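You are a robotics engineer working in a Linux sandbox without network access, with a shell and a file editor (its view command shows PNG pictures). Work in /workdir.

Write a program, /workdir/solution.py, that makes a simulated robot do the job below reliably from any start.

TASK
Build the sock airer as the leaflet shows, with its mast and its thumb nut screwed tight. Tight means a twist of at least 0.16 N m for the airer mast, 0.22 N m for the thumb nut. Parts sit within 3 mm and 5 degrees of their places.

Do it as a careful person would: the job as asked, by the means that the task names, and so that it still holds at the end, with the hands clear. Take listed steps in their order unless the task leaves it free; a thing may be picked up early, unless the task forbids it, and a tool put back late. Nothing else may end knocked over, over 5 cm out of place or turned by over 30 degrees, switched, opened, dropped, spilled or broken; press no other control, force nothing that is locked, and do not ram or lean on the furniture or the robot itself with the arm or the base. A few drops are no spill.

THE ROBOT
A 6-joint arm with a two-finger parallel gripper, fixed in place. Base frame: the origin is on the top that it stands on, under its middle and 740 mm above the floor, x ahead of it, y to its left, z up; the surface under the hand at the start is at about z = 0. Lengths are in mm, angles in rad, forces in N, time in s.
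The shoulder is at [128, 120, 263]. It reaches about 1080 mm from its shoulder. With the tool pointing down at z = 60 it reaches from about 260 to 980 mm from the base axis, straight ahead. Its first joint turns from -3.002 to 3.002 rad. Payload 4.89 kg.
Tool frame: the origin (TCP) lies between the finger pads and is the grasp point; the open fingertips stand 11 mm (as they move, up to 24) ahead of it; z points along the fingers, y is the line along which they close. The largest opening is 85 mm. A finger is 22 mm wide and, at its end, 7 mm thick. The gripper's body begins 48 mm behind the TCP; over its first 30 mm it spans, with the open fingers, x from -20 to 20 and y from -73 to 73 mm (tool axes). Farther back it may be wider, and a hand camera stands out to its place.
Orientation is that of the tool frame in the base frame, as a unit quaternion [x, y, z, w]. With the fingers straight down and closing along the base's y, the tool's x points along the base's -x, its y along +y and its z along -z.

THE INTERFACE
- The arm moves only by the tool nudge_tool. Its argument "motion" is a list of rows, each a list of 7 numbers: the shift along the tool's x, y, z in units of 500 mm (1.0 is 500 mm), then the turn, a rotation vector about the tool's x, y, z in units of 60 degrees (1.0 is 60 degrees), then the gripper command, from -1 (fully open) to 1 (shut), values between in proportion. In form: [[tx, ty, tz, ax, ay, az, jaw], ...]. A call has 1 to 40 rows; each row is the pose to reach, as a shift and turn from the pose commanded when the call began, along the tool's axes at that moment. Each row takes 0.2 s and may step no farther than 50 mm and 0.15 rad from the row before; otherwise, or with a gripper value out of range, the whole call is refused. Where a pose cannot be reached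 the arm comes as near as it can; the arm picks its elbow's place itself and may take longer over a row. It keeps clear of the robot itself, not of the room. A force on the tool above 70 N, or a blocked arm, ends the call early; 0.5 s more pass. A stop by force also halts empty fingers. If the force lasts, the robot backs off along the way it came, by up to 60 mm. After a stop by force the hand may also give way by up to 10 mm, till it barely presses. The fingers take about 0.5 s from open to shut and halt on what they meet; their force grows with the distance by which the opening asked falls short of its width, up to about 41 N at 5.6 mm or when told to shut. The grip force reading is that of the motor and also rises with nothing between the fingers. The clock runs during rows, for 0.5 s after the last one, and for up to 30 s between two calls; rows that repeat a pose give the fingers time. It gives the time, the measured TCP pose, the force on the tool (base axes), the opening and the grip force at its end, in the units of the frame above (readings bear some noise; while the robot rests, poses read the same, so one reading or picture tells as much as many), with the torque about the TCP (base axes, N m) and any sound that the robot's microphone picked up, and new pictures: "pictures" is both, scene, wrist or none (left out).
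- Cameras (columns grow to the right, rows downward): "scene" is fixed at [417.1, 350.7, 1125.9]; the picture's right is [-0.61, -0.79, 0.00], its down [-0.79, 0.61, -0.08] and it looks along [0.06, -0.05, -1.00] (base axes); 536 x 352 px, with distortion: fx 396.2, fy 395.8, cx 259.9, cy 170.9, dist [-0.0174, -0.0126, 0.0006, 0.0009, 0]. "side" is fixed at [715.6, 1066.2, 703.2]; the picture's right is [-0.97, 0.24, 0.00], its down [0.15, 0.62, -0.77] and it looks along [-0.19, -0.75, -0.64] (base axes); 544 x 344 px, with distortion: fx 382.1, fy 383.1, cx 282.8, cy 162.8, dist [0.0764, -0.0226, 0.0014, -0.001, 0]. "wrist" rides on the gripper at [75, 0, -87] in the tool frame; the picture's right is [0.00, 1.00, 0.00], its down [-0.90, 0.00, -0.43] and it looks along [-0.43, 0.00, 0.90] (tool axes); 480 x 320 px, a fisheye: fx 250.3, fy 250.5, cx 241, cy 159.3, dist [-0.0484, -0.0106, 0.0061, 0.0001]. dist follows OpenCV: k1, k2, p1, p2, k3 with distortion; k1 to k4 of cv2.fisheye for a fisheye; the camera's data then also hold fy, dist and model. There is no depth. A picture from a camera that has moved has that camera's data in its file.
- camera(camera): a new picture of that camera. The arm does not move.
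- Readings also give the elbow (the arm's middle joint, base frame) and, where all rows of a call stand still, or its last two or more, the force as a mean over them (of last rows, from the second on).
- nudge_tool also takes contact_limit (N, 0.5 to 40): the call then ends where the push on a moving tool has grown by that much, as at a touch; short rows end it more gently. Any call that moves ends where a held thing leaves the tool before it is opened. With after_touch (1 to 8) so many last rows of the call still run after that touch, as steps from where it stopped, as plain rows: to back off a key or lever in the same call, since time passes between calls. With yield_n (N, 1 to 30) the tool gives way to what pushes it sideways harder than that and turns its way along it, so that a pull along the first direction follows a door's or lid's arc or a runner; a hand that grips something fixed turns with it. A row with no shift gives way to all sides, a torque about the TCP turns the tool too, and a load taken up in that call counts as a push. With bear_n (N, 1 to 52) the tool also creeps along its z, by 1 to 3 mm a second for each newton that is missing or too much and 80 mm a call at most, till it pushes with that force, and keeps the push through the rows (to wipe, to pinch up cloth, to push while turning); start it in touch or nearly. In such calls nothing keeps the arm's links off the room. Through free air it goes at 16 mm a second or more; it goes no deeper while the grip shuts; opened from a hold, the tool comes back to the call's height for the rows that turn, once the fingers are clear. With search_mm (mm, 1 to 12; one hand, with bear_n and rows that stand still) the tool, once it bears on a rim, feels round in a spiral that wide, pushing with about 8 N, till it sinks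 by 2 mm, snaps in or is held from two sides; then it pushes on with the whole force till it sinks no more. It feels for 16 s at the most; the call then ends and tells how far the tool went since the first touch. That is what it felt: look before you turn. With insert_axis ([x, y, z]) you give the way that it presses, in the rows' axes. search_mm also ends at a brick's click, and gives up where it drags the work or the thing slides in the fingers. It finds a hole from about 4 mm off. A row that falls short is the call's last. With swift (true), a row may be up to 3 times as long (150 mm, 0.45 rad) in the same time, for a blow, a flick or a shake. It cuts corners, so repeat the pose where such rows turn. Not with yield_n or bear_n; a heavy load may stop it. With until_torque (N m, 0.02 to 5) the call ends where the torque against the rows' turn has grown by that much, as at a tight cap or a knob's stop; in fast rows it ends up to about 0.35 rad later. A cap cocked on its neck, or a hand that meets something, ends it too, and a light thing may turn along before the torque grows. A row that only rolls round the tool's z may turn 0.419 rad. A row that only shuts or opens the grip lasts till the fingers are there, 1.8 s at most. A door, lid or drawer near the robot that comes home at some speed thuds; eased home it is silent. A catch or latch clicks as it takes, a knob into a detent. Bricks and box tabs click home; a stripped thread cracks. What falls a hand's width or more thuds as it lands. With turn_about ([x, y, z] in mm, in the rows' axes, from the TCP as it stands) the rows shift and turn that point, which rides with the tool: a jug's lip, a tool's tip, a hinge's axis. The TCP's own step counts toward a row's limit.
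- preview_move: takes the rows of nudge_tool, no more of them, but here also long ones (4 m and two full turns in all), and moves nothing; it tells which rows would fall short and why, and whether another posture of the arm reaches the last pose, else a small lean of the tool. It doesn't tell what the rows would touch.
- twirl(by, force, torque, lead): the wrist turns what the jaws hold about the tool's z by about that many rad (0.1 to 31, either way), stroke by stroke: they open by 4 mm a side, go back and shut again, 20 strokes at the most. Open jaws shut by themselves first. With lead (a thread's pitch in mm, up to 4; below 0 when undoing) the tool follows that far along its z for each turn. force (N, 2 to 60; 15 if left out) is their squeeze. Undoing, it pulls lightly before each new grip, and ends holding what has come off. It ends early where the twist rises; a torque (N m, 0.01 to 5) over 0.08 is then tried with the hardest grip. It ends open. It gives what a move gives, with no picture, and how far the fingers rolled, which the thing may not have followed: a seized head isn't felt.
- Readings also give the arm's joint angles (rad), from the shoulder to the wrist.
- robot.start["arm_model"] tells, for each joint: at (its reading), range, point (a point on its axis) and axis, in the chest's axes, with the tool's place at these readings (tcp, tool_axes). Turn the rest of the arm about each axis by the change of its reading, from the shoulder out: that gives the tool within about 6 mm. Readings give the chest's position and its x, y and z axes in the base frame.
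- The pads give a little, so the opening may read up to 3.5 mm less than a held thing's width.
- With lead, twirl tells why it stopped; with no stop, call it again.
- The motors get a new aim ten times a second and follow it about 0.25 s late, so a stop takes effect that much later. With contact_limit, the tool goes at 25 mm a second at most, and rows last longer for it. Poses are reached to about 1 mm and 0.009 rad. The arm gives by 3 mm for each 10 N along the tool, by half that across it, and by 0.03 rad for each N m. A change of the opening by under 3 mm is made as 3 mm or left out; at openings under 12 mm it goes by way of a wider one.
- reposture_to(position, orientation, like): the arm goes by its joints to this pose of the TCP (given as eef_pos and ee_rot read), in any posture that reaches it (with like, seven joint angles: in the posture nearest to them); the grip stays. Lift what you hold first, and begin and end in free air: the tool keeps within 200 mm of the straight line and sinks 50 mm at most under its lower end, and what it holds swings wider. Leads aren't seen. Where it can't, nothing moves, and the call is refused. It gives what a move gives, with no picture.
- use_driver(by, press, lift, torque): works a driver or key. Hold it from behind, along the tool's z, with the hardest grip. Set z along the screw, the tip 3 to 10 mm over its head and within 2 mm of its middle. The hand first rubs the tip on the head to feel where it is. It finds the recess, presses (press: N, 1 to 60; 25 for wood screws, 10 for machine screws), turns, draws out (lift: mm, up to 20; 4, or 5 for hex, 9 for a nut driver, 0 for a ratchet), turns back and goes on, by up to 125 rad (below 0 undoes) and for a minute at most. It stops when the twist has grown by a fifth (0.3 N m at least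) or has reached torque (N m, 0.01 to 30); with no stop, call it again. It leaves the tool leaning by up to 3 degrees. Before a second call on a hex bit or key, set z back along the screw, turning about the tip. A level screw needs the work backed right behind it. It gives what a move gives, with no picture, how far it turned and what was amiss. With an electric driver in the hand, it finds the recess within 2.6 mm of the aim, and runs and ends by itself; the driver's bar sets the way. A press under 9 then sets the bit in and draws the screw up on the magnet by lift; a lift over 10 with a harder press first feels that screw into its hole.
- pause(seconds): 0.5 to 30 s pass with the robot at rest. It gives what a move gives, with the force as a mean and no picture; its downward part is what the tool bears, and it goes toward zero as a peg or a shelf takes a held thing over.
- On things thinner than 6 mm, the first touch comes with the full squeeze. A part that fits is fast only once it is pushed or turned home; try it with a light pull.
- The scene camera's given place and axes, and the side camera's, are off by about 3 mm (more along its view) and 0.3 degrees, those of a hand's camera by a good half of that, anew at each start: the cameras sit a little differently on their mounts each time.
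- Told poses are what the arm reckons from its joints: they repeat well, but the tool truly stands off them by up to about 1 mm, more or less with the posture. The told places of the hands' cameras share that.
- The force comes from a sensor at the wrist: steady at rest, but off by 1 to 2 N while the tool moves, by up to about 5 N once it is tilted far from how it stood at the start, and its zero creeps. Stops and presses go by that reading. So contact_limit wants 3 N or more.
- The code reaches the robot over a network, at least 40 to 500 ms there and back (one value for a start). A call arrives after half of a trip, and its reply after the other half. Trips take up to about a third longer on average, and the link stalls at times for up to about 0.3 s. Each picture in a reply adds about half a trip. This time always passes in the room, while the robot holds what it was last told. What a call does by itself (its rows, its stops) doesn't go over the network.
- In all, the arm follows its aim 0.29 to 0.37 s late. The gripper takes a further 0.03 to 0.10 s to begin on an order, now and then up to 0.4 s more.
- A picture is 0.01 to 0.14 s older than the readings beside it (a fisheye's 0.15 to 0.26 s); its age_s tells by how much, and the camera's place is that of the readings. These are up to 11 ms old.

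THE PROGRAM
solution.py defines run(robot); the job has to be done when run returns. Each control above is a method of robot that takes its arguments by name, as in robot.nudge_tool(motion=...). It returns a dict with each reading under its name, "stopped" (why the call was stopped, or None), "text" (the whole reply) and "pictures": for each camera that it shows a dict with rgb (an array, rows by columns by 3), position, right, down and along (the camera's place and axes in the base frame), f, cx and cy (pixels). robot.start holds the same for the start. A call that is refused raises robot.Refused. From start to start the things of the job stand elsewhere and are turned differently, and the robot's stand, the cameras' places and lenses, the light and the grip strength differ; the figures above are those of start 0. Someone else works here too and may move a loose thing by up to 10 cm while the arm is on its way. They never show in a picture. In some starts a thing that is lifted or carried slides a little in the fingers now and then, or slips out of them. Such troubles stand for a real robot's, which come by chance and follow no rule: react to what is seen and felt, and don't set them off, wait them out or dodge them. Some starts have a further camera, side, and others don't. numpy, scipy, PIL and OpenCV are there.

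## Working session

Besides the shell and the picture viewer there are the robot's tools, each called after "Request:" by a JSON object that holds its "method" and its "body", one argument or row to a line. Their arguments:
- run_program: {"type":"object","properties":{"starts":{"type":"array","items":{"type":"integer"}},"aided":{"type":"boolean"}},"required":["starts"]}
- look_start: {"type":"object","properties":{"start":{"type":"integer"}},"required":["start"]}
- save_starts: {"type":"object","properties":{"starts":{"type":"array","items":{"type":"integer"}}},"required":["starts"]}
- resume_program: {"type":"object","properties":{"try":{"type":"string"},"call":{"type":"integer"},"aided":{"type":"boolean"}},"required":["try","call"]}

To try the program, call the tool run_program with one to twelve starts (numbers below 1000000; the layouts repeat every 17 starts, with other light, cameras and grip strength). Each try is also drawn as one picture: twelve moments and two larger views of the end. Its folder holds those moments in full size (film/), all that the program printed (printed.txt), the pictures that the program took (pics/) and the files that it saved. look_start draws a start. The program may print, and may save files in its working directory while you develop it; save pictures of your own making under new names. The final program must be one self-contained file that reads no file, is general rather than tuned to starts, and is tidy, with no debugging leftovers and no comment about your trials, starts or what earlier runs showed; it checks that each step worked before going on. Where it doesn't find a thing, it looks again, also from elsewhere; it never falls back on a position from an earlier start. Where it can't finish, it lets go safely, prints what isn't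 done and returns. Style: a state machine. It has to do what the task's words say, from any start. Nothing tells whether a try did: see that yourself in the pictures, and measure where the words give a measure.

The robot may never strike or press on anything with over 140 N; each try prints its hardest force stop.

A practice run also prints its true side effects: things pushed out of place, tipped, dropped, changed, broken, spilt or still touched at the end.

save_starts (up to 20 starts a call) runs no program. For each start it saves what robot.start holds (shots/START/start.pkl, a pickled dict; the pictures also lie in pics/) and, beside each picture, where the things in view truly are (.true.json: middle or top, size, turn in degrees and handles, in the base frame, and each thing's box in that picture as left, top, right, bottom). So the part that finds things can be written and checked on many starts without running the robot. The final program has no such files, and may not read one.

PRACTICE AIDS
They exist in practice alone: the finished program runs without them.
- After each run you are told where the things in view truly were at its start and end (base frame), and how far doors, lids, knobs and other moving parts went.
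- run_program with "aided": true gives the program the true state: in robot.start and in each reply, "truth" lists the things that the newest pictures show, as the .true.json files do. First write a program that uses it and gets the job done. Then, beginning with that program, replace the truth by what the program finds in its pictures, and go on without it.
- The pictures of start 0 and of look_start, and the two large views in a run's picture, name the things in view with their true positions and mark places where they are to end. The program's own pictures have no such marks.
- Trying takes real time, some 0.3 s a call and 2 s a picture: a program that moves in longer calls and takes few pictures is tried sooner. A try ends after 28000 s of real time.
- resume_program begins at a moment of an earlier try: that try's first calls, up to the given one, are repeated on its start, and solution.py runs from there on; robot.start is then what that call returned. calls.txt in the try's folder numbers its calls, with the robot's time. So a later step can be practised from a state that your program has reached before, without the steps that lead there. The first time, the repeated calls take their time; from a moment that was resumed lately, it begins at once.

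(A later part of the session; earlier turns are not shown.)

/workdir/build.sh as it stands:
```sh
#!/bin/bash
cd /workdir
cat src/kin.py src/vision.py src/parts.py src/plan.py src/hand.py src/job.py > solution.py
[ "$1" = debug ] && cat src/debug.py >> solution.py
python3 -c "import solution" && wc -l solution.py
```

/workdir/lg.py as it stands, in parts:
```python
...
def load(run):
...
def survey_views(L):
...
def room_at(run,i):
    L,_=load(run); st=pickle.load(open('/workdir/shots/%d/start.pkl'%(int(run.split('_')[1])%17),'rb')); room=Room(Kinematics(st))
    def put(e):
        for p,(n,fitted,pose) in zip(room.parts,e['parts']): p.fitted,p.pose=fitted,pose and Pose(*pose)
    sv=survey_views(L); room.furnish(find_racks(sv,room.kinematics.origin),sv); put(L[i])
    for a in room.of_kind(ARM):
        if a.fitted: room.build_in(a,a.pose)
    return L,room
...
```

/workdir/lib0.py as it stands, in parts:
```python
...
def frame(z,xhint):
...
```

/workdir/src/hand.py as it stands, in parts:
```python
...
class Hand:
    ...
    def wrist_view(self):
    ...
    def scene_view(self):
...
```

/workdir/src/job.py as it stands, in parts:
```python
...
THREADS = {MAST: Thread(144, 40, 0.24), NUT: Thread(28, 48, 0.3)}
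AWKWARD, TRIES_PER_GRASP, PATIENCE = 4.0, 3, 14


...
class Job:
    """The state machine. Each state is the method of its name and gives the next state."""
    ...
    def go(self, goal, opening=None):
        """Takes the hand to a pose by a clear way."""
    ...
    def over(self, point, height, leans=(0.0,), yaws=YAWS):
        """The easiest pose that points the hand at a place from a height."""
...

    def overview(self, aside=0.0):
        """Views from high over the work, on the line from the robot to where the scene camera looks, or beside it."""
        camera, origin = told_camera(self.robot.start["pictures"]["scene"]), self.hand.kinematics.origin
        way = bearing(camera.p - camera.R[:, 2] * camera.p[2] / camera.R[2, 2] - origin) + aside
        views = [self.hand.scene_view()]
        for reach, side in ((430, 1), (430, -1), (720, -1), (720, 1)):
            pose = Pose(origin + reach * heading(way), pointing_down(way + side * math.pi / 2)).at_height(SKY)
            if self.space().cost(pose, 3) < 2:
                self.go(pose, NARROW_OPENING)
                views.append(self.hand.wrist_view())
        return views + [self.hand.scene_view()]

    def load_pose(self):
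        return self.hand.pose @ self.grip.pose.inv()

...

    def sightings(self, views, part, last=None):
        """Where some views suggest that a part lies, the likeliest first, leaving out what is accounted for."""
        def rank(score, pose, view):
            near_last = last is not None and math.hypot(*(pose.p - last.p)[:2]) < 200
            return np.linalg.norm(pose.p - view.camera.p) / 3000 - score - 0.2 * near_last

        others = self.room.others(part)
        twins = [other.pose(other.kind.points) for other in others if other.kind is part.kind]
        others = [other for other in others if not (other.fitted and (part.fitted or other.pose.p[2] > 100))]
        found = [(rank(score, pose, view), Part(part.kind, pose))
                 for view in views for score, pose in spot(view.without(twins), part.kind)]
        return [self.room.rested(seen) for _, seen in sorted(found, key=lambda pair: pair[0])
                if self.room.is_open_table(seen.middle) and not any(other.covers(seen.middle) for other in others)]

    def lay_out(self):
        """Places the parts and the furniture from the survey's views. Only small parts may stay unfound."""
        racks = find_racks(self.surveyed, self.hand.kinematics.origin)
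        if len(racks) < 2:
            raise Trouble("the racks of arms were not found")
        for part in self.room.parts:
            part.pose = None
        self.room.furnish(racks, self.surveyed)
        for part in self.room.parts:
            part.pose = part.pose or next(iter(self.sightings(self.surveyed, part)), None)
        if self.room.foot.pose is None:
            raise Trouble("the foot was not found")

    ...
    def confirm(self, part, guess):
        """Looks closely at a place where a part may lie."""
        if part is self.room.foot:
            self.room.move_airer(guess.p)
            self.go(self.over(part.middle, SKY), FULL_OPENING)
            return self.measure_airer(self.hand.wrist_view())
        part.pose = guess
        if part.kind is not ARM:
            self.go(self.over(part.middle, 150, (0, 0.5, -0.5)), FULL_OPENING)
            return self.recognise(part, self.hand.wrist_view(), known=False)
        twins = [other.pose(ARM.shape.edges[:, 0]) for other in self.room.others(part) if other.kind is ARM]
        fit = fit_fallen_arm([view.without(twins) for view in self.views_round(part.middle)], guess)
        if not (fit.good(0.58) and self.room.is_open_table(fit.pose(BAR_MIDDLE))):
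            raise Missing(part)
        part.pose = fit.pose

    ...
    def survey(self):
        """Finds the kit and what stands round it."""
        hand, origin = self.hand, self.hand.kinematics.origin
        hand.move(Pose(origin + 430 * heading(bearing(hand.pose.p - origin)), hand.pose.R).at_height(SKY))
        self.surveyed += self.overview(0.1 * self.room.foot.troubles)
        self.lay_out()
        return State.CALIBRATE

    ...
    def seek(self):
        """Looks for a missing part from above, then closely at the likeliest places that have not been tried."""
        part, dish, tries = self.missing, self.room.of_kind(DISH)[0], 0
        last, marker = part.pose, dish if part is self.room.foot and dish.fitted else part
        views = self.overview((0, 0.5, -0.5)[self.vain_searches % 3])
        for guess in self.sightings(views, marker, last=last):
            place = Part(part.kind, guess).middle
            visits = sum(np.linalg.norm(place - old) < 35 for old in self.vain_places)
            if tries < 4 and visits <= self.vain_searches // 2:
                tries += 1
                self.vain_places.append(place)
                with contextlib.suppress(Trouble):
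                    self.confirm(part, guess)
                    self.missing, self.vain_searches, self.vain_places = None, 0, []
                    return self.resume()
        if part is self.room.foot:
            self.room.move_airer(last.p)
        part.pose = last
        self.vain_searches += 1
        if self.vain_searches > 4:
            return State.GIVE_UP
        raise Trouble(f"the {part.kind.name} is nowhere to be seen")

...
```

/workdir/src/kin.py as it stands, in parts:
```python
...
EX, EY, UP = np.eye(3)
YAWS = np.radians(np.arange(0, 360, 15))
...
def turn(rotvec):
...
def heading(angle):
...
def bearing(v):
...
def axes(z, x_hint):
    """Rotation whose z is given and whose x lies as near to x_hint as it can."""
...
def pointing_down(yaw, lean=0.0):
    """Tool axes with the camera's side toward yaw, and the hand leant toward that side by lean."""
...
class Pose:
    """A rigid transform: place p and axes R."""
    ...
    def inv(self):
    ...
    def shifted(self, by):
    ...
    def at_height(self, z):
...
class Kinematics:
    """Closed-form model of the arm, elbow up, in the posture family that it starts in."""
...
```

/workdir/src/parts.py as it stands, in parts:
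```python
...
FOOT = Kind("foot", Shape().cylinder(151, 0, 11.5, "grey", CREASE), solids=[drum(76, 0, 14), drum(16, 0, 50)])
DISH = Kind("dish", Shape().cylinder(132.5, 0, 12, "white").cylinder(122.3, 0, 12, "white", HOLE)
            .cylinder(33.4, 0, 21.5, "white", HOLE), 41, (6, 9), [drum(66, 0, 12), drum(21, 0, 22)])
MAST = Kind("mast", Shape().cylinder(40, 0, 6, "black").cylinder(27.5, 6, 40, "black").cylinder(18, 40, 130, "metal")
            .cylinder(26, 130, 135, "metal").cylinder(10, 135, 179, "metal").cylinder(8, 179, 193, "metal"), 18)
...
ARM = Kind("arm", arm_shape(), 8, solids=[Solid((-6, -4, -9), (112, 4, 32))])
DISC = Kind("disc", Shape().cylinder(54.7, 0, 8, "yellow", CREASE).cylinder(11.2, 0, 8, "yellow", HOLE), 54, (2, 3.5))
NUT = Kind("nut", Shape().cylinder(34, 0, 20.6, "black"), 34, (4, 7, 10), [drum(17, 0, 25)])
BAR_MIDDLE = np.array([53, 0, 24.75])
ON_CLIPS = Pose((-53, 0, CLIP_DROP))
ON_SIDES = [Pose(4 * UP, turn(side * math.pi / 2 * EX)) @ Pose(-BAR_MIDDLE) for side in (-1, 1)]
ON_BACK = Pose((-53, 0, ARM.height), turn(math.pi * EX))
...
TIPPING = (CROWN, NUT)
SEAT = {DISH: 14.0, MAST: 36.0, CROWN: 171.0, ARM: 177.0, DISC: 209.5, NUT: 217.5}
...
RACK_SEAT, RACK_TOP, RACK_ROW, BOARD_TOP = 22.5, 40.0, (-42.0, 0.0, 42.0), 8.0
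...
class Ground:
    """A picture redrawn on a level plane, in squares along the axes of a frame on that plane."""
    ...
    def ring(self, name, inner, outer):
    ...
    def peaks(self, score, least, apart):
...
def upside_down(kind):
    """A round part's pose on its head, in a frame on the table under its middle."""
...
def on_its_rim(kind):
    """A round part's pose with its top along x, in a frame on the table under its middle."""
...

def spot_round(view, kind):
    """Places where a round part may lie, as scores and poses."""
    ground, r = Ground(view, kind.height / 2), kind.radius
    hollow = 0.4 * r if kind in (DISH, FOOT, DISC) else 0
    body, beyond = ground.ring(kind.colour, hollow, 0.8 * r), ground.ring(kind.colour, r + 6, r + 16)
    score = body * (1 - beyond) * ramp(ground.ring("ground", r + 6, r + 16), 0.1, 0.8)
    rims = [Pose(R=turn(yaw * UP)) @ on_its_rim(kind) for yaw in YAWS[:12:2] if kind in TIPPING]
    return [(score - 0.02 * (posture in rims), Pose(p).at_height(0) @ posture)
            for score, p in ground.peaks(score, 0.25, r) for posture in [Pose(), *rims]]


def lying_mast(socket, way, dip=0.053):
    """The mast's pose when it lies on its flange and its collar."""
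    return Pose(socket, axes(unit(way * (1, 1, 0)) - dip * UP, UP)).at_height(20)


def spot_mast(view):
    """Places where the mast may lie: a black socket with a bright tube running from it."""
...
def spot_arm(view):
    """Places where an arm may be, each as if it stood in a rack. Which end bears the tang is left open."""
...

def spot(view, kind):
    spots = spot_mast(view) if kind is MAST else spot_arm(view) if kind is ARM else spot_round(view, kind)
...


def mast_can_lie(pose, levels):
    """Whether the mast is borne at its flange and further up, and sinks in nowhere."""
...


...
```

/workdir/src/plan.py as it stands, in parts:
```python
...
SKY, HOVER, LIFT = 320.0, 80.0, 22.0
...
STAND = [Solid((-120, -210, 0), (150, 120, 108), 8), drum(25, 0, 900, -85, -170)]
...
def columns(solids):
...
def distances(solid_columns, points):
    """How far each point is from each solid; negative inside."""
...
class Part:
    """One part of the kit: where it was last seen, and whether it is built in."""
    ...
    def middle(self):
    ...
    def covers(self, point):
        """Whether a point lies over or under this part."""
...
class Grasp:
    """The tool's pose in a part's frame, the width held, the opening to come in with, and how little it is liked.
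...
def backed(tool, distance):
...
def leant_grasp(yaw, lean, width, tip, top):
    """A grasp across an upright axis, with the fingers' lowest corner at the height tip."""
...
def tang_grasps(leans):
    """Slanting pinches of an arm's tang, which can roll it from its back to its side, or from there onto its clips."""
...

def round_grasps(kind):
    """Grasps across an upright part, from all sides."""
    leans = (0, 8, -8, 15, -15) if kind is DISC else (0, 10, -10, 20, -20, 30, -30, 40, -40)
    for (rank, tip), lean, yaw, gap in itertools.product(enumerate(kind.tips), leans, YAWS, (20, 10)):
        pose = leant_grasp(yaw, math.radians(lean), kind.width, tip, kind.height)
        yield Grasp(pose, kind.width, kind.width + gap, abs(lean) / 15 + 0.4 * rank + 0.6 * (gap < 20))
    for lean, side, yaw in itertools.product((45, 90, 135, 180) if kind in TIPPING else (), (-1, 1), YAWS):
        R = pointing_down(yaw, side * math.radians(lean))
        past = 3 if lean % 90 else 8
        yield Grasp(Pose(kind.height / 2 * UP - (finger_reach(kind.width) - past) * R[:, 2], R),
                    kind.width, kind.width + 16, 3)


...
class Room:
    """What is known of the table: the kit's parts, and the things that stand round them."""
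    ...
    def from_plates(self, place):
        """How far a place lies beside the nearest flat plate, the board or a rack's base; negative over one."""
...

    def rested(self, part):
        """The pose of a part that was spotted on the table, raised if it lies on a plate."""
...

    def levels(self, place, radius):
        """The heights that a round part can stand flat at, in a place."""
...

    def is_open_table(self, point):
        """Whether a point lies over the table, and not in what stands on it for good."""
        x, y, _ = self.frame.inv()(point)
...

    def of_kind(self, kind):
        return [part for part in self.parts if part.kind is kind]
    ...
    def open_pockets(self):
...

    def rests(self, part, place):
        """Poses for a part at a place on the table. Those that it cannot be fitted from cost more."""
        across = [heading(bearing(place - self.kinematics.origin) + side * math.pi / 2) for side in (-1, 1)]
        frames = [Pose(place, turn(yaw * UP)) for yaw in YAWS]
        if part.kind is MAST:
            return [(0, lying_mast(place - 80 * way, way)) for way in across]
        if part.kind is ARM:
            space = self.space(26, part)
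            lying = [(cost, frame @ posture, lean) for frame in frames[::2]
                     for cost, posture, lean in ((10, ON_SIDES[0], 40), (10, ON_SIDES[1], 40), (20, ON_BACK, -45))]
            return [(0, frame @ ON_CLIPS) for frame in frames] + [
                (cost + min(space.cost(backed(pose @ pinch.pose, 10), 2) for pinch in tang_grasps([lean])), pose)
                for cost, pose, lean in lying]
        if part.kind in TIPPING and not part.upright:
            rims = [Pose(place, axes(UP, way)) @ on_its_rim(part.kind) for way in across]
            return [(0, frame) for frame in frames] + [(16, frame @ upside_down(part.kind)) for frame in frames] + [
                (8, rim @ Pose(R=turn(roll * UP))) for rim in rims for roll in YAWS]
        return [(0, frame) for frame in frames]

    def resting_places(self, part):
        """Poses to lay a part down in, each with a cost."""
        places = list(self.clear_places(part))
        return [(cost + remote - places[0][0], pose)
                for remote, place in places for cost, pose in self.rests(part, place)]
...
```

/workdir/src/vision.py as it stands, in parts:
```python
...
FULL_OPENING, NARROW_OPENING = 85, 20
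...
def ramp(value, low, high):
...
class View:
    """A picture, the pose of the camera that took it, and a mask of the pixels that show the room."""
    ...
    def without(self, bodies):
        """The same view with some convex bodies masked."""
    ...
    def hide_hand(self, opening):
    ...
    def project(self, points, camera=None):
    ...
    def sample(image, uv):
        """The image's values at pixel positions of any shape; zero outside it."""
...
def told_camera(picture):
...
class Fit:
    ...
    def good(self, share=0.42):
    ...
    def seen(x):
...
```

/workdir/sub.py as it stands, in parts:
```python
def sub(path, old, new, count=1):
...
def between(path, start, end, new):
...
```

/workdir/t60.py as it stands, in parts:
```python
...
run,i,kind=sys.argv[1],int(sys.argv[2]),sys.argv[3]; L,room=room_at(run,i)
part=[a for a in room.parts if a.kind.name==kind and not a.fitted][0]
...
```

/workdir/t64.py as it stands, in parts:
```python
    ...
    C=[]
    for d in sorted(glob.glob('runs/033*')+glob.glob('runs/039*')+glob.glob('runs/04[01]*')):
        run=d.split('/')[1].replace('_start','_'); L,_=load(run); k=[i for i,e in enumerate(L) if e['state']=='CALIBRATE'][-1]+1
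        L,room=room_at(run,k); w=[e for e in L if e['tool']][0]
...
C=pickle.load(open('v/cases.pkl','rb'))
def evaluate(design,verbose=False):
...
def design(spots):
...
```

```bash
cd /workdir; cat > t65.py <<'E'
from t64 import *
for reaches in ((380,580,780),(350,550,750),(400,600,800)):
  for offs,lean in (((90,90,90),-0.2),((120,120,120),-0.1),((120,30,120),-0.2),((150,0,150),-0.15),((120,-120,120),-0.15),((60,60,60),-0.3)):
    print(reaches,offs,lean,end=' '); evaluate(design([(r,s,o,lean) for r,o in zip(reaches,offs) for s in (1,-1)]))
E
python3 t65.py
```

```text
(380, 580, 780) (90, 90, 90) -0.2 mean [5.95 0.98 2.39 2.66 2.36 2.61 1.8  3.   2.3 ] min [5.  0.9 1.  0.  0.  0.  0.  2.  0. ] zeros [0 2 3 2 4 0 3]
(380, 580, 780) (120, 120, 120) -0.1 mean [5.93 0.98 2.48 2.57 2.34 2.68 1.8  2.98 2.23] min [5.   0.89 2.   0.   0.   0.   0.   2.   0.  ] zeros [0 3 3 1 4 0 4]
(380, 580, 780) (120, 30, 120) -0.2 mean [5.95 0.98 2.25 2.3  2.36 2.48 1.57 3.   2.27] min [5.   0.92 0.   0.   0.   0.   0.   2.   0.  ] zeros [2 1 3 1 5 0 1]
(380, 580, 780) (150, 0, 150) -0.15 mean [5.93 0.99 2.36 2.3  2.14 2.36 1.34 3.05 2.18] min [5.   0.93 2.   0.   0.   1.   0.   2.   1.  ] zeros [0 1 2 0 4 0 0]
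(380, 580, 780) (120, -120, 120) -0.15 mean [5.93 0.98 2.84 2.36 2.34 2.73 1.68 3.07 2.3 ] min [5.   0.92 2.   0.   0.   1.   0.   2.   0.  ] zeros [0 2 3 0 5 0 4]
(380, 580, 780) (60, 60, 60) -0.3 mean [6.   0.98 2.34 2.77 2.55 2.55 1.8  3.02 2.41] min [6.  0.9 1.  0.  0.  0.  0.  2.  0. ] zeros [0 1 2 2 4 0 2]
(350, 550, 750) (90, 90, 90) -0.2 mean [5.93 0.98 2.41 2.68 2.45 2.61 1.84 2.91 2.39] min [5.  0.9 1.  0.  0.  0.  0.  2.  0. ] zeros [0 2 3 2 4 0 3]
(350, 550, 750) (120, 120, 120) -0.1 mean [5.89 0.98 2.55 2.5  2.41 2.57 1.77 2.91 2.39] min [5.   0.89 2.   0.   0.   0.   0.   2.   0.  ] zeros [0 2 3 2 5 0 2]
(350, 550, 750) (120, 30, 120) -0.2 mean [5.89 0.98 2.41 2.36 2.41 2.27 1.73 2.98 2.39] min [5.   0.91 0.   0.   0.   0.   0.   2.   1.  ] zeros [2 1 3 2 4 0 0]
(350, 550, 750) (150, 0, 150) -0.15 mean [5.89 0.99 2.48 2.3  2.27 2.3  1.45 3.05 2.3 ] min [5.   0.93 1.   0.   0.   0.   0.   2.   1.  ] zeros [0 1 2 2 3 0 0]
(350, 550, 750) (120, -120, 120) -0.15 mean [5.84 0.98 2.77 2.34 2.36 2.39 1.66 2.89 2.43] min [4.   0.92 2.   1.   0.   0.   0.   1.   0.  ] zeros [0 0 3 2 4 0 1]
(350, 550, 750) (60, 60, 60) -0.3 mean [5.95 0.98 2.32 2.8  2.45 2.55 1.84 3.   2.39] min [5.   0.91 1.   1.   0.   0.   0.   2.   0.  ] zeros [0 0 1 2 4 0 3]
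(400, 600, 800) (90, 90, 90) -0.2 mean [6.   0.98 2.39 2.66 2.34 2.66 1.73 3.09 2.34] min [6.  0.9 0.  0.  0.  1.  0.  2.  0. ] zeros [1 2 3 0 4 0 3]
(400, 600, 800) (120, 120, 120) -0.1 mean [5.95 0.98 2.52 2.57 2.2  2.59 1.75 3.09 2.27] min [5.   0.89 1.   0.   0.   0.   0.   2.   0.  ] zeros [0 3 3 1 4 0 3]
(400, 600, 800) (120, 30, 120) -0.2 mean [5.95 0.98 2.32 2.32 2.23 2.57 1.55 3.14 2.25] min [5.   0.92 0.   0.   0.   1.   0.   2.   0.  ] zeros [2 1 3 0 5 0 2]
(400, 600, 800) (150, 0, 150) -0.15 mean [5.93 0.99 2.45 2.27 2.14 2.57 1.34 3.07 2.16] min [5.   0.93 2.   0.   0.   1.   0.   2.   1.  ] zeros [0 1 2 0 4 0 0]
(400, 600, 800) (120, -120, 120) -0.15 mean [5.95 0.98 2.68 2.36 2.32 2.68 1.75 3.11 2.32] min [5.   0.93 1.   0.   0.   1.   0.   2.   0.  ] zeros [0 2 3 0 2 0 3]
(400, 600, 800) (60, 60, 60) -0.3 mean [6.   0.98 2.34 2.7  2.41 2.61 1.77 3.07 2.32] min [6.  0.9 0.  0.  0.  0.  0.  2.  0. ] zeros [1 2 3 2 2 0 2]
```

```bash
cd /workdir; cat > t66.py <<'E'
from t64 import *
c=C[0]; mount=Pose(*c['tool']).inv()@Pose(*c['cam']); pic=dict(c['pic']); pic['rgb']=np.zeros((320,480,3))
for op,lean in ((20,0),(20,-0.25),(20,-0.45),(0,-0.25)):
    pose=Pose((0,0,320),pointing_down(math.pi/2,lean)); v=View(pic,pose@mount,pose); v.hide_hand(op)
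    x,y=np.meshgrid(np.arange(-500,501,20),np.arange(440,-361,-40)); G=np.stack([x,y,0*x+30],-1)
    cov=v.sample(v.usable,v.project(G))>0.5; print(op,lean,v.camera.p)
    for r,yy in zip(cov,y[:,0]):
        if r.any(): print('%5d'%yy,''.join('#' if k else '.' for k in r))
E
python3 t66.py | head -75
```

```text
20 0 [  0.55  76.59 406.59]
  200 ......######...........................######......
  160 ...#################...........#################...
  120 .#################################################.
   80 ###################################################
   40 ###################################################
    0 ###################################################
  -40 ###################################################
  -80 ###################################################
 -120 ###################################################
 -160 ######################..###..######################
 -200 ###################.....###.....###################
 -240 ################........###........################
 -280 ##############..........###..........##############
 -320 ###########.............###............############
 -360 #########..............####...............#########
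20 -0.25 [  0.55  52.79 422.84]
  320 ....###.....................................###....
  280 .############.........................###########..
  240 #########################.#########################
  200 ###################################################
  160 ###################################################
  120 ###################################################
   80 ###################################################
   40 ###################################################
    0 ###################################################
  -40 ###################################################
  -80 #####################...###..######################
 -120 ##################......###.....###################
 -160 ################........###........################
 -200 #############...........###...........#############
 -240 ##########..............###..............##########
 -280 #######.................###.................#######
 -320 ####....................###...................#####
 -360 #......................####......................##
20 -0.45 [  0.55  31.31 431.28]
  440 ###.............................................###
  400 ########...................................########
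  360 ###############.....................###############
  320 ###################################################
  280 ###################################################
  240 ###################################################
  200 ###################################################
  160 ###################################################
  120 ###################################################
   80 ###################################################
   40 ###################################################
    0 ######################..###.#######################
  -40 ####################....###....####################
  -80 #################.......###.......#################
 -120 ###############.........###.........###############
 -160 ###########.............###............############
 -200 ########................###...............#########
 -240 #####...................###..................######
 -280 ##..............................................###
0 -0.25 [  0.55  52.79 422.84]
  320 ....###.....................................###....
  280 .############.........................###########..
  240 #########################.#########################
  200 ###################################################
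  160 ###################################################
  120 ###################################################
   80 ###################################################
   40 ###################################################
    0 ###################################################
  -40 ###################################################
  -80 #######################....########################
 -120 #####################.........#####################
 -160 ##################...............##################
 -200 ################...................################
 -240 ############...........................############
 -280 #########.................................#########
 -320 #####.........................................#####
 -360 ##.......................#.......................##
```

```bash
cd /workdir; cat > t67.py <<'E'
from t64 import *
def fan(spots): return lambda o,way:[Pose(o+r*heading(way+a),pointing_down(way+a+s*math.pi/2)).at_height(SKY) for r,a,s in spots]
for r in (430,480,530):
  for far in ([(720,0,1),(720,0,-1)],[(720,0.12,1),(720,-0.12,-1)],[(720,0.15,-1),(720,-0.15,1)]):
    print(r,far,end=' '); evaluate(fan([(r,a,1 if a>0 else -1) for a in (-0.6,-0.3,0,0.3,0.6)]+far))
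  print(r,'same side',end=' '); evaluate(fan([(r,a,1) for a in (-0.6,-0.3,0,0.3,0.6)]+[(720,0.15,1),(720,-0.15,1)]))
  print(r,'4 views',end=' '); evaluate(fan([(r,a,1) for a in (-0.6,-0.2,0.2,0.6)]+[(720,0.15,1),(720,-0.15,1)]))
  print(r,'4+3 views',end=' '); evaluate(fan([(r,a,1) for a in (-0.6,-0.2,0.2,0.6)]+[(700,0.2,1),(700,0,1),(700,-0.2,1)]))
E
python3 t67.py
```

```text
430 [(720, 0, 1), (720, 0, -1)] mean [6.77 0.98 2.66 2.02 2.36 2.39 1.2  3.95 3.16] min [5.   0.88 1.   0.   0.   0.   0.   1.   0.  ] zeros [0 4 6 3 3 0 1]
430 [(720, 0.12, 1), (720, -0.12, -1)] mean [6.77 0.98 2.61 2.25 2.45 2.41 1.05 3.89 3.09] min [5.  0.9 1.  0.  0.  0.  0.  1.  1. ] zeros [0 3 5 1 1 0 0]
430 [(720, 0.15, -1), (720, -0.15, 1)] mean [6.77 0.99 2.23 2.16 2.39 2.32 1.07 3.73 3.14] min [5.   0.94 1.   0.   0.   1.   0.   2.   1.  ] zeros [0 1 4 0 4 0 0]
430 same side mean [6.77 0.99 2.34 2.02 2.66 2.3  1.39 3.84 3.07] min [5.   0.95 1.   0.   0.   1.   0.   2.   1.  ] zeros [0 1 2 0 1 0 0]
430 4 views mean [5.8  0.98 2.23 1.8  2.39 1.91 1.09 3.3  2.57] min [4.   0.91 1.   0.   0.   0.   0.   2.   0.  ] zeros [0 1 2 2 2 0 2]
430 4+3 views mean [6.8  0.99 2.75 2.16 2.89 2.64 1.52 4.09 2.91] min [5.   0.92 2.   0.   0.   0.   0.   2.   0.  ] zeros [0 1 2 2 1 0 2]
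480 [(720, 0, 1), (720, 0, -1)] mean [6.8  0.99 2.57 1.7  2.5  2.59 1.39 4.25 3.23] min [5.   0.92 1.   0.   0.   0.   0.   1.   1.  ] zeros [0 3 5 1 1 0 0]
480 [(720, 0.12, 1), (720, -0.12, -1)] mean [6.8  0.99 2.52 1.93 2.59 2.61 1.41 4.18 3.16] min [5.   0.92 1.   0.   0.   0.   0.   1.   1.  ] zeros [0 2 5 1 1 0 0]
480 [(720, 0.15, -1), (720, -0.15, 1)] mean [6.8  1.   2.14 1.84 2.52 2.52 1.61 4.02 3.2 ] min [5.   0.95 1.   1.   0.   1.   0.   2.   1.  ] zeros [0 0 4 0 1 0 0]
480 same side mean [6.8  1.   2.2  1.91 2.93 2.39 1.68 3.93 3.11] min [5.   0.96 1.   1.   0.   1.   0.   2.   1.  ] zeros [0 0 1 0 1 0 0]
480 4 views mean [5.84 0.99 2.   1.64 2.41 2.14 1.34 3.41 2.68] min [5.   0.91 1.   0.   0.   1.   0.   2.   1.  ] zeros [0 2 1 0 1 0 0]
480 4+3 views mean [6.84 0.99 2.52 2.   2.91 2.86 1.84 4.2  3.02] min [6.   0.92 1.   0.   0.   1.   0.   2.   1.  ] zeros [0 2 1 0 1 0 0]
530 [(720, 0, 1), (720, 0, -1)] mean [6.82 0.99 2.48 1.61 2.7  2.89 1.45 4.16 3.16] min [5.   0.94 0.   0.   0.   1.   0.   1.   1.  ] zeros [1 1 3 0 1 0 0]
530 [(720, 0.12, 1), (720, -0.12, -1)] mean [6.82 0.99 2.43 1.84 2.8  2.91 1.39 4.09 3.09] min [5.   0.94 1.   0.   0.   1.   0.   1.   1.  ] zeros [0 1 3 0 1 0 0]
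530 [(720, 0.15, -1), (720, -0.15, 1)] mean [6.82 0.99 2.05 1.75 2.73 2.82 1.57 3.93 3.14] min [5.   0.96 1.   1.   0.   1.   0.   2.   1.  ] zeros [0 0 2 0 1 0 0]
530 same side mean [6.82 1.   2.18 1.75 3.18 2.59 1.55 3.93 3.2 ] min [5.   0.98 1.   1.   1.   1.   0.   2.   1.  ] zeros [0 0 0 0 1 0 0]
530 4 views mean [5.86 0.99 1.95 1.57 2.68 2.34 1.45 3.41 2.68] min [5.   0.94 1.   0.   1.   1.   0.   2.   1.  ] zeros [0 3 0 0 1 0 0]
530 4+3 views mean [6.86 0.99 2.48 1.93 3.18 3.07 1.95 4.2  3.02] min [6.   0.94 1.   0.   1.   1.   0.   2.   1.  ] zeros [0 3 0 0 1 0 0]
```

```bash
cd /workdir; cp -r src src_bak_041; cat > p22.py <<'E'
from sub import *
between('job','    def overview(self, aside=0.0):','    def load_pose(self):','''    def close_over(self, part):
        self.go(self.over(part.middle, min(part.middle[2] + 135, SKY), (0, 0.5, -0.5)), FULL_OPENING)

    def overview(self, attempt):
        """Views from high up, in a fan round the way to where the scene camera looks. They differ by attempt."""
        camera, origin = told_camera(self.robot.start["pictures"]["scene"]), self.hand.kinematics.origin
        way = bearing(camera.p - camera.R[:, 2] * camera.p[2] / camera.R[2, 2] - origin) + (0, 0.15, -0.15)[attempt % 3]
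        views = [self.hand.scene_view()]
        for reach, swing in FAN:
            R = pointing_down(way + swing + (-1) ** attempt * math.pi / 2)
            pose = Pose(origin + reach * heading(way + swing), R).at_height(SKY)
            if self.space().cost(pose, 3) < 2:
                self.go(pose, NARROW_OPENING)
                views += [self.hand.wrist_view()] + ([self.hand.scene_view()] if abs(swing) > 0.5 else [])
        return views

''')
sub('job','AWKWARD, TRIES_PER_GRASP, PATIENCE = 4.0, 3, 14\n','''FAN = [(500, swing) for swing in (-0.6, -0.3, 0, 0.3, 0.6)] + [(720, 0.15), (720, -0.15)]
AWKWARD, TRIES_PER_GRASP, PATIENCE = 4.0, 3, 14
''')
sub('job','self.overview(0.1 * self.room.foot.troubles)','self.overview(self.room.foot.troubles)')
sub('job','self.overview((0, 0.5, -0.5)[self.vain_searches % 3])','self.overview(self.vain_searches)')
sub('job','''            self.go(self.over(part.middle, 150, (0, 0.5, -0.5)), FULL_OPENING)
            return self.recognise''','''            self.close_over(part)
            return self.recognise''')
sub('job','''        else:
            self.go(self.over(part.middle, 150, (0, 0.5, -0.5)), FULL_OPENING)
''','''        else:
            self.close_over(part)
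''')
between('job','    def sightings(self, views, part, last=None):','    def lay_out(self):','''    def sightings(self, views, part, last=None):
        """Where some views suggest that a part lies. The likeliest come first, those at other parts' places last."""
        def rank(score, seen, view):
            near_last = last is not None and math.hypot(*(seen.middle - last.p)[:2]) < 200
            taken = any(other.covers(seen.middle) for other in others)
            return np.linalg.norm(seen.middle - view.camera.p) / 3000 - score - 0.2 * near_last + 0.5 * taken

        room, others = self.room, self.room.others(part)
        twins = [other.pose(other.kind.points) for other in others if other.kind is part.kind]
        others = [other for other in others if not (other.fitted and (part.fitted or other.pose.p[2] > 100))]
        found = [(score, Part(part.kind, pose), view) for view in views for level in room.tiers(part.kind)
                 for score, pose in spot(view.without(twins), part.kind, level)]
        return [room.rested(seen) for _, seen, _ in sorted(found, key=lambda option: rank(*option))
                if room.can_bear(seen.middle)]

''')
sub('job','self.room.is_open_table(fit.pose(BAR_MIDDLE))','self.room.can_bear(fit.pose(BAR_MIDDLE))')
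between('plan','    def rested(self, part):','    def levels(self','''    def tiers(self, kind):
        """The heights to look for a part at: on the table, and on the wheel once that has its arms."""
        return [0.0] + [SEAT[DISC]] * (kind in (DISC, NUT) and not self.open_pockets())

    def rested(self, part):
        """The pose of a part that was spotted, raised if it lies on a plate."""
        on_plate = part.kind is not ARM and part.middle[2] < 100 and self.from_plates(part.middle) < 0
        return part.pose.shifted(BOARD_TOP * UP * on_plate)

''')
between('plan','    def is_open_table(self, point):','    def of_kind(self','''    def can_bear(self, point):
        """Whether a part can lie at a point: on the wheel, or on the table and not in what stands there for good."""
        if point[2] > 150:
            return math.hypot(*(point - self.foot.pose.p)[:2]) < 150
        x, y, _ = self.frame.inv()(point)
        return abs(x) < 620 and y > -430 and distances(columns(STAND + self.backdrop), point[None]).min() > 0

''')
between('plan','    def rests(self, part, place):','    def resting_places(self','''    def rests(self, part, place):
        """Poses for a part at a place on the table.

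        Those that it cannot be fitted from cost more, and more again where it is hard to turn further from them.
        """
        ways = [heading(bearing(place - self.kinematics.origin) + yaw) for yaw in YAWS[::6]]
        frames, space = [Pose(place, turn(yaw * UP)) for yaw in YAWS], self.space(26, part)
        if part.kind is MAST:
            return [(0, lying_mast(place - 80 * way, way)) for way in ways[1::2]]
        if part.kind is ARM:
            lying = [(cost, frame @ posture, lean) for frame in frames[::2]
                     for cost, posture, lean in ((10, ON_SIDES[0], 40), (10, ON_SIDES[1], 40), (20, ON_BACK, -45))]
            return [(0, frame @ ON_CLIPS) for frame in frames] + [
                (cost + min(space.cost(backed(pose @ pinch.pose, 10), 2) for pinch in tang_grasps([lean])), pose)
                for cost, pose, lean in lying]
        if part.kind in TIPPING and not part.upright:
            rims = [(8 + space.cost(backed(Pose(place, pointing_down(bearing(-way), -math.pi / 4)), 60), 2),
                     Pose(place, axes(UP, way)) @ on_its_rim(part.kind)) for way in ways]
            return [(0, frame) for frame in frames] + [(16, frame @ upside_down(part.kind)) for frame in frames] + [
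                (cost, rim @ Pose(R=turn(roll * UP))) for cost, rim in rims for roll in YAWS]
        return [(0, frame) for frame in frames]

''')
between('plan','def round_grasps(kind):','    for lean, side, yaw in itertools.product((45, 90','''def round_grasps(kind):
    """Grasps across a round part from all sides, flatter ones for the disc, and from all round for those that tip."""
    leans = (0, 8, -8, 15, -15) if kind is DISC else (0, 10, -10, 20, -20, 30, -30, 40, -40)
    for (rank, tip), lean, yaw, gap in itertools.product(enumerate(kind.tips), leans, YAWS, (20, 10)):
        pose = leant_grasp(yaw, math.radians(lean), kind.width, tip, kind.height)
        yield Grasp(pose, kind.width, kind.width + gap, abs(lean) / 15 + 0.4 * rank + 0.6 * (gap < 20))
    for lean, yaw in itertools.product((30, -30, 45, -45) if kind is DISC else (), YAWS):
        pose = leant_grasp(yaw, math.radians(lean), kind.width, kind.tips[0], kind.height)
        yield Grasp(pose.shifted(-math.copysign(7, lean) * heading(yaw)), kind.width, 70, abs(lean) / 10, True)
''')
between('parts','def spot_round(view, kind):','def lying_mast(','''def spot_round(view, kind, level):
    """Places at a level where a round part may lie, as scores and poses."""
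    ground, r = Ground(view, level + kind.height / 2), kind.radius
    hollow = 0.4 * r if kind in (DISH, FOOT, DISC) else 0
    body, beyond = ground.ring(kind.colour, hollow, 0.8 * r), ground.ring(kind.colour, r + 6, r + 16)
    score = body * (1 - beyond) * (0.8 if level else ramp(ground.ring("ground", r + 6, r + 16), 0.1, 0.8))
    rims = [Pose(R=turn(yaw * UP)) @ on_its_rim(kind) for yaw in YAWS[:12:2] if kind in TIPPING]
    return [(score - 0.02 * (posture in rims), Pose(p).at_height(level) @ posture)
            for score, p in ground.peaks(score, 0.25, r) for posture in [Pose(), *rims]]


''')
between('parts','def spot(view, kind):','def mast_can_lie(','''def spot(view, kind, level):
    return spot_mast(view) if kind is MAST else spot_arm(view) if kind is ARM else spot_round(view, kind, level)


''')
E
python3 p22.py; cat sub.py; grep -n "is_open_table\|spot(" src/*.py e*.py | head; ./build.sh debug; for a in "41_0 186 nut" "41_6 135 disc"; do python3 t60.py $a | head -6; done
```

```text
def sub(path, old, new, count=1):
    path='/workdir/src/'+path+'.py'; s=open(path).read(); assert old in s, (path, old); open(path,'w').write(s.replace(old,new,count))
def between(path, start, end, new):
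    path='/workdir/src/'+path+'.py'; s=open(path).read(); a=s.index(start); b=s.index(end,a+1) if end else len(s); open(path,'w').write(s[:a]+new+s[b:])
src/job.py:147:                 for score, pose in spot(view.without(twins), part.kind, level)]
src/parts.py:223:def spot(view, kind, level):
2025 solution.py
[503.54 536.94  17.2 ] [ 0.77 -0.64  0.  ] [-159.93 -340.9    17.2 ] reach 696.5690949015569
[(np.float64(0.0), array([504., 536.,   0.])), (np.float64(0.0), array([419., 452.,   0.])), (np.float64(0.0), array([348., 381.,   0.]))]
11.0 g3.0 cam0.0 open0.0 shut0.0 seat8.0 0.0 [ 0. 15. 10.] [-0.17 -0.2  -0.97] 7.565986439790715e-18
11.0 g3.0 cam0.0 open0.0 shut0.0 seat8.0 0.0 [-4. 14. 10.] [-0. -0. -1.] 0.0
11.0 g3.0 cam0.0 open0.0 shut0.0 seat8.0 0.0 [-8. 13. 10.] [ 0.17  0.2  -0.97] 7.565986439790715e-18
11.0 g3.0 cam0.0 open0.0 shut0.0 seat8.0 0.0 [ 0. 15. 10.] [-0.17 -0.2  -0.97] -7.565986439790715e-18
[ 589.22 -153.99    4.24] [0. 0. 1.] [ -13.47 -262.4     4.24] reach 551.1438588392964
[(np.float64(0.0), array([756., -77.,   0.])), (np.float64(1.1), array([ 756., -177.,    0.])), (np.float64(1.5), array([656., -77.,   0.]))]
3.9 g3.0 cam0.3 open0.3 shut0.3 seat0.0 1.0 [ 3.  0. 25.] [-0.5   0.   -0.87] -0.49999999999999994
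4.0 g3.0 cam0.3 open0.4 shut0.4 seat0.0 1.0 [ 3.  1. 25.] [-0.48 -0.13 -0.87] -0.49999999999999994
4.5 g4.5 cam0.0 open0.0 shut0.0 seat0.0 1.0 [-4.  7. 24.] [ 0.35 -0.61 -0.71] 0.7071067811865476
5.4 g4.5 cam0.9 open0.0 shut0.0 seat0.0 1.0 [ 8.  2. 24.] [-0.68 -0.18 -0.71] -0.7071067811865476
```

```bash
cd /workdir; cat > t68.py <<'E'
from lg import *
import types,time
for d in sorted(glob.glob('runs/039*')+glob.glob('runs/04[01]*')):
    run=d.split('/')[1].replace('_start','_'); L,_=load(run); k=[i for i,e in enumerate(L) if e['state']=='CALIBRATE'][-1]+1
    st=pickle.load(open('/workdir/shots/%d/start.pkl'%(int(run.split('_')[1])%17),'rb'))
    job=Job.__new__(Job); job.room=Room(Kinematics(st)); job.hand=types.SimpleNamespace(kinematics=job.room.kinematics); job.surveyed=survey_views(L)
    t=time.time(); job.lay_out()
    print(run,[None if p.pose is None or e[2] is None else int(np.linalg.norm(p.middle-Pose(*e[2])(p.kind.middle))) for p,e in zip(job.room.parts,L[k]['parts']) if p.kind is not ARM],'%.0f s'%(time.time()-t),end=' | ')
E
python3 t68.py; echo "041_start3 156 -" > resume.txt
```

```text
039_51 [3, 0, 0, 0, 0, 0] 4 s | 039_52 [12, 0, 0, 0, 0, 0] 3 s | 039_53 [2, 0, 4, 0, 0, 0] 4 s | 039_54 [4, 0, 0, 0, 0, 0] 4 s | 039_55 [86, 2, 0, 0, 0, 0] 4 s | 039_56 [9, 0, 0, 0, 0, 0] 4 s | 039_57 [2, 0, 5, 0, 3, 0] 4 s | 039_58 [8, 0, 0, 0, 0, 2] 4 s | 039_59 [1, 0, 0, 0, 0, 0] 4 s | 039_60 [4, 0, 0, 0, 0, 0] 4 s | 039_61 [7, 0, 0, 0, 0, 0] 4 s | 039_63 [3, 0, 0, 0, 0, 0] 4 s | 040_52 [14, 0, 0, 0, 0, 0] 4 s | 040_56 [9, 0, 0, 0, 0, 0] 4 s | 040_62 [4, 0, 0, 0, 3, 0] 4 s | 040_64 [3, 0, 0, 0, 0, 0] 4 s | 040_65 [5, 0, 0, 0, 0, 0] 4 s | 040_66 [2, 0, 0, 0, 0, 0] 4 s | 040_67 [7, 0, 4, 0, 0, 0] 4 s | 040_68 [5, 0, 4, 0, 0, 0] 4 s | 040_69 [4, 0, 0, 0, 0, 0] 4 s | 040_70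 [0, 0, 5, 0, 0, 0] 4 s | 040_71 [3, 0, 0, 0, 2, 2] 4 s | 040_72 [4, 0, 0, 0, 0, 0] 3 s | 041_0 [3, 0, 0, 0, 0, 0] 3 s | 041_1 [3, 0, 0, 0, 0, 0] 7 s | 041_2 [1, 0, 0, 0, 0, 0] 4 s | 041_3 [3, 0, 0, 0, 0, 0] 30 s | 041_4 [2, 0, 0, 0, 0, 0] 4 s | 041_5 [0, 2, 0, 0, 0, 0] 22 s | 041_6 [1, 2, 1, 0, 0, 0] 4 s | 041_7 [2, 0, 0, 0, 0, 0] 4 s | 
```

Request:
{"method": "resume_program", "body": {
  "try": "041_start3",
  "call": 156,
  "aided": true
}}

```text
start 3: the program ran to its end; ended at 1180 s after 250 calls; force stops 0; side effects: none; picture: runs/042_start3/film.png
truly, at the start (base frame, mm): airer foot middle [578.0, 169.0, 25.0], turned 142.0 degrees; drip dish middle [524.0, 424.0, 11.0], turned -123.0 degrees; slotted crown middle [390.0, 191.0, 12.0], turned -49.0 degrees; airer arm middle [773.0, 326.0, 34.0], turned -45.0 degrees; airer arm middle [743.0, 296.0, 34.0], turned -45.0 degrees; airer arm middle [714.0, 266.0, 34.0], turned -45.0 degrees; airer arm middle [405.0, -42.0, 34.0], turned -45.0 degrees; airer arm middle [375.0, -71.0, 34.0], turned -45.0 degrees; airer arm middle [346.0, -101.0, 34.0], turned -45.0 degrees; locking disc middle [486.0, 21.0, 4.0], turned -89.0 degrees; airer mast middle [416.0, 103.0, 15.0], turned 50.0 degrees; thumb nut middle [227.0, 191.0, 13.0], turned 47.0 degrees; sock airer leaflet middle [698.0, -22.0, 133.0], turned -136.0 degrees; wool rinse flask cap middle [405.0, -366.0, 177.0], turned -133.0 degrees
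truly, at the end (base frame, mm): airer foot middle [578.0, 169.0, 25.0], turned 142.0 degrees; drip dish middle [579.0, 169.0, 25.0], turned -123.0 degrees; slotted crown middle [578.0, 169.0, 183.0], turned -15.0 degrees; airer arm middle [508.0, 187.0, 189.0], turned 165.0 degrees; airer arm middle [629.0, 220.0, 189.0], turned 45.0 degrees; airer arm middle [526.0, 118.0, 189.0], turned -135.0 degrees; airer arm middle [647.0, 150.0, 189.0], turned -15.0 degrees; airer arm middle [596.0, 99.0, 189.0], turned -75.0 degrees; airer arm middle [559.0, 239.0, 189.0], turned 105.0 degrees; locking disc middle [579.0, 169.0, 213.0], turned -112.0 degrees; airer mast middle [578.0, 169.0, 134.0], turned -32.0 degrees; thumb nut middle [578.0, 169.0, 230.0], turned 21.0 degrees; sock airer leaflet middle [698.0, -22.0, 133.0], turned -136.0 degrees
look, mast: it has moved
calls 247 views 47 real 845 s
```

```bash
cd /workdir; grep -E "TROUBLE|^SEEK|rough True" runs/042_start3/log.txt | head; echo "041_start1 457 -" > resume.txt; ./build.sh debug
```

```text
  TROUBLE Trouble('it has moved')
2025 solution.py
```

Request:
{"method": "resume_program", "body": {
  "try": "041_start1",
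  "call": 457,
  "aided": true
}}

```text
start 1: the program ran to its end; ended at 1382 s after 75 calls; force stops 0; side effects: none; picture: runs/043_start1/film.png
truly, at the start (base frame, mm): airer foot middle [375.0, -539.0, 25.0], turned 80.0 degrees; drip dish middle [134.0, -429.0, 11.0], turned 65.0 degrees; slotted crown middle [215.0, -232.0, 12.0], turned 44.0 degrees; airer arm middle [416.0, -223.0, 34.0], turned 0.0 degrees; airer arm middle [416.0, -265.0, 34.0], turned 0.0 degrees; airer arm middle [416.0, -307.0, 34.0], turned 0.0 degrees; airer arm middle [416.0, -743.0, 34.0], turned 0.0 degrees; airer arm middle [416.0, -785.0, 34.0], turned 0.0 degrees; airer arm middle [416.0, -827.0, 34.0], turned 0.0 degrees; locking disc middle [233.0, -797.0, 12.0], turned 64.0 degrees; airer mast middle [91.0, -688.0, 15.0], turned -94.0 degrees; thumb nut middle [206.0, -566.0, 13.0], turned -15.0 degrees
truly, at the end (base frame, mm): airer foot middle [374.0, -539.0, 25.0], turned 80.0 degrees; drip dish middle [374.0, -539.0, 25.0], turned 64.0 degrees; slotted crown middle [374.0, -539.0, 183.0], turned 19.0 degrees; airer arm middle [360.0, -610.0, 189.0], turned -101.0 degrees; airer arm middle [428.0, -586.0, 189.0], turned -41.0 degrees; airer arm middle [320.0, -491.0, 189.0], turned 139.0 degrees; airer arm middle [442.0, -515.0, 189.0], turned 19.0 degrees; airer arm middle [305.0, -562.0, 189.0], turned -161.0 degrees; airer arm middle [388.0, -468.0, 189.0], turned 79.0 degrees; locking disc middle [374.0, -540.0, 213.0], turned 28.0 degrees; airer mast middle [374.0, -539.0, 133.0], turned 14.0 degrees; thumb nut middle [374.0, -539.0, 230.0], turned -69.0 degrees; sock airer leaflet middle [611.0, -476.0, 133.0], turned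 -87.0 degrees
look, disc: the disc is not where it was
calls 72 views 21 real 449 s
```

```bash
cd /workdir; echo "041_start6 491 -" > resume.txt
```

```text
(no output)
```

Request:
{"method": "resume_program", "body": {
  "try": "041_start6",
  "call": 491,
  "aided": true
}}

```text
start 6: the program ran to its end; ended at 1566 s after 85 calls; force stops 0; side effects: none; picture: runs/044_start6/film.png
truly, at the start (base frame, mm): airer foot middle [509.0, -264.0, 25.0], turned -179.0 degrees; drip dish middle [693.0, -219.0, 11.0], turned -177.0 degrees; slotted crown middle [604.0, -419.0, 12.0], turned 96.0 degrees; airer arm middle [877.0, -416.0, 34.0], turned -90.0 degrees; airer arm middle [835.0, -416.0, 34.0], turned -90.0 degrees; airer arm middle [793.0, -416.0, 34.0], turned -90.0 degrees; airer arm middle [357.0, -416.0, 34.0], turned -90.0 degrees; airer arm middle [315.0, -416.0, 34.0], turned -90.0 degrees; airer arm middle [273.0, -416.0, 34.0], turned -90.0 degrees; locking disc middle [184.0, -265.0, 8.0], turned -13.0 degrees; airer mast middle [358.0, -106.0, 15.0], turned -86.0 degrees; thumb nut middle [140.0, -410.0, 13.0], turned -146.0 degrees; sock airer leaflet middle [643.0, -604.0, 133.0], turned 175.0 degrees
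truly, at the end (base frame, mm): airer foot middle [509.0, -264.0, 25.0], turned -179.0 degrees; drip dish middle [508.0, -264.0, 25.0], turned -175.0 degrees; slotted crown middle [508.0, -264.0, 183.0], turned -134.0 degrees; airer arm middle [559.0, -213.0, 189.0], turned 45.0 degrees; airer arm middle [578.0, -282.0, 189.0], turned -15.0 degrees; airer arm middle [439.0, -245.0, 189.0], turned 165.0 degrees; airer arm middle [457.0, -315.0, 189.0], turned -135.0 degrees; airer arm middle [490.0, -194.0, 189.0], turned 105.0 degrees; airer arm middle [527.0, -334.0, 189.0], turned -75.0 degrees; locking disc middle [509.0, -264.0, 213.0], turned -51.0 degrees; airer mast middle [509.0, -264.0, 133.0], turned -31.0 degrees; thumb nut middle [508.0, -264.0, 230.0], turned 180.0 degrees; sock airer leaflet middle [643.0, -605.0, 133.0], turned 175.0 degrees
look, disc: the disc is not where it was
calls 82 views 25 real 411 s
```

```bash
cd /workdir; grep -E "TROUBLE|^SEEK|rough True|SET_ASIDE" runs/044_start6/log.txt | head; echo "041_start0 677 -" > resume.txt
```

```text
  TROUBLE Missing('the disc is not where it was')
SEEK disc call 4 t 5
    grip [ 2.85  0.76 24.99] [-0.48 -0.13 -0.87] open 70 cost 3.0 w 54.0 aside True rough True
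SET_ASIDE disc call 31 t 48
```

Request:
{"method": "resume_program", "body": {
  "try": "041_start0",
  "call": 677,
  "aided": true
}}

```text
start 0: the program ran to its end; ended at 1894 s after 79 calls; force stops 0; side effects: none; picture: runs/045_start0/film.png
truly, at the start (base frame, mm): airer foot middle [574.0, 160.0, 25.0], turned 113.0 degrees; drip dish middle [551.0, 427.0, 11.0], turned 46.0 degrees; slotted crown middle [884.0, 554.0, 12.0], turned 68.0 degrees; airer arm middle [844.0, 397.0, 34.0], turned -45.0 degrees; airer arm middle [814.0, 367.0, 34.0], turned -45.0 degrees; airer arm middle [784.0, 337.0, 34.0], turned -45.0 degrees; airer arm middle [476.0, 29.0, 34.0], turned -45.0 degrees; airer arm middle [446.0, -1.0, 34.0], turned -45.0 degrees; airer arm middle [416.0, -30.0, 34.0], turned -45.0 degrees; locking disc middle [310.0, 128.0, 12.0], turned -159.0 degrees; airer mast middle [363.0, 299.0, 15.0], turned -7.0 degrees; thumb nut middle [238.0, -44.0, 13.0], turned 174.0 degrees; wool rinse flask cap middle [476.0, -295.0, 177.0], turned -133.0 degrees; wool rinse flask middle [476.0, -295.0, 93.0], turned -133.0 degrees; sock airer leaflet middle [782.0, 66.0, 133.0], turned -134.0 degrees; washing line carton middle [384.0, -389.0, 40.0], turned -133.0 degrees
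truly, at the end (base frame, mm): airer foot middle [574.0, 160.0, 25.0], turned 113.0 degrees; drip dish middle [574.0, 160.0, 25.0], turned 45.0 degrees; slotted crown middle [574.0, 160.0, 183.0], turned 60.0 degrees; airer arm middle [502.0, 161.0, 189.0], turned 180.0 degrees; airer arm middle [611.0, 222.0, 189.0], turned 60.0 degrees; airer arm middle [610.0, 97.0, 189.0], turned -60.0 degrees; airer arm middle [646.0, 159.0, 189.0], turned 0.0 degrees; airer arm middle [537.0, 98.0, 189.0], turned -120.0 degrees; airer arm middle [538.0, 223.0, 189.0], turned 119.0 degrees; locking disc middle [574.0, 160.0, 213.0], turned 118.0 degrees; airer mast middle [574.0, 160.0, 134.0], turned 54.0 degrees; thumb nut middle [574.0, 160.0, 230.0], turned 64.0 degrees; sock airer leaflet middle [783.0, 65.0, 133.0], turned -135.0 degrees
look, nut: the nut is not where it was
calls 76 views 23 real 351 s
```

```bash
cd /workdir; : > inject.txt; ./build.sh debug; awk 'length>120 {print FILENAME": "FNR}' src/{kin,vision,parts,plan,hand,job}.py
```

```text
2025 solution.py
src/parts.py: 57
```

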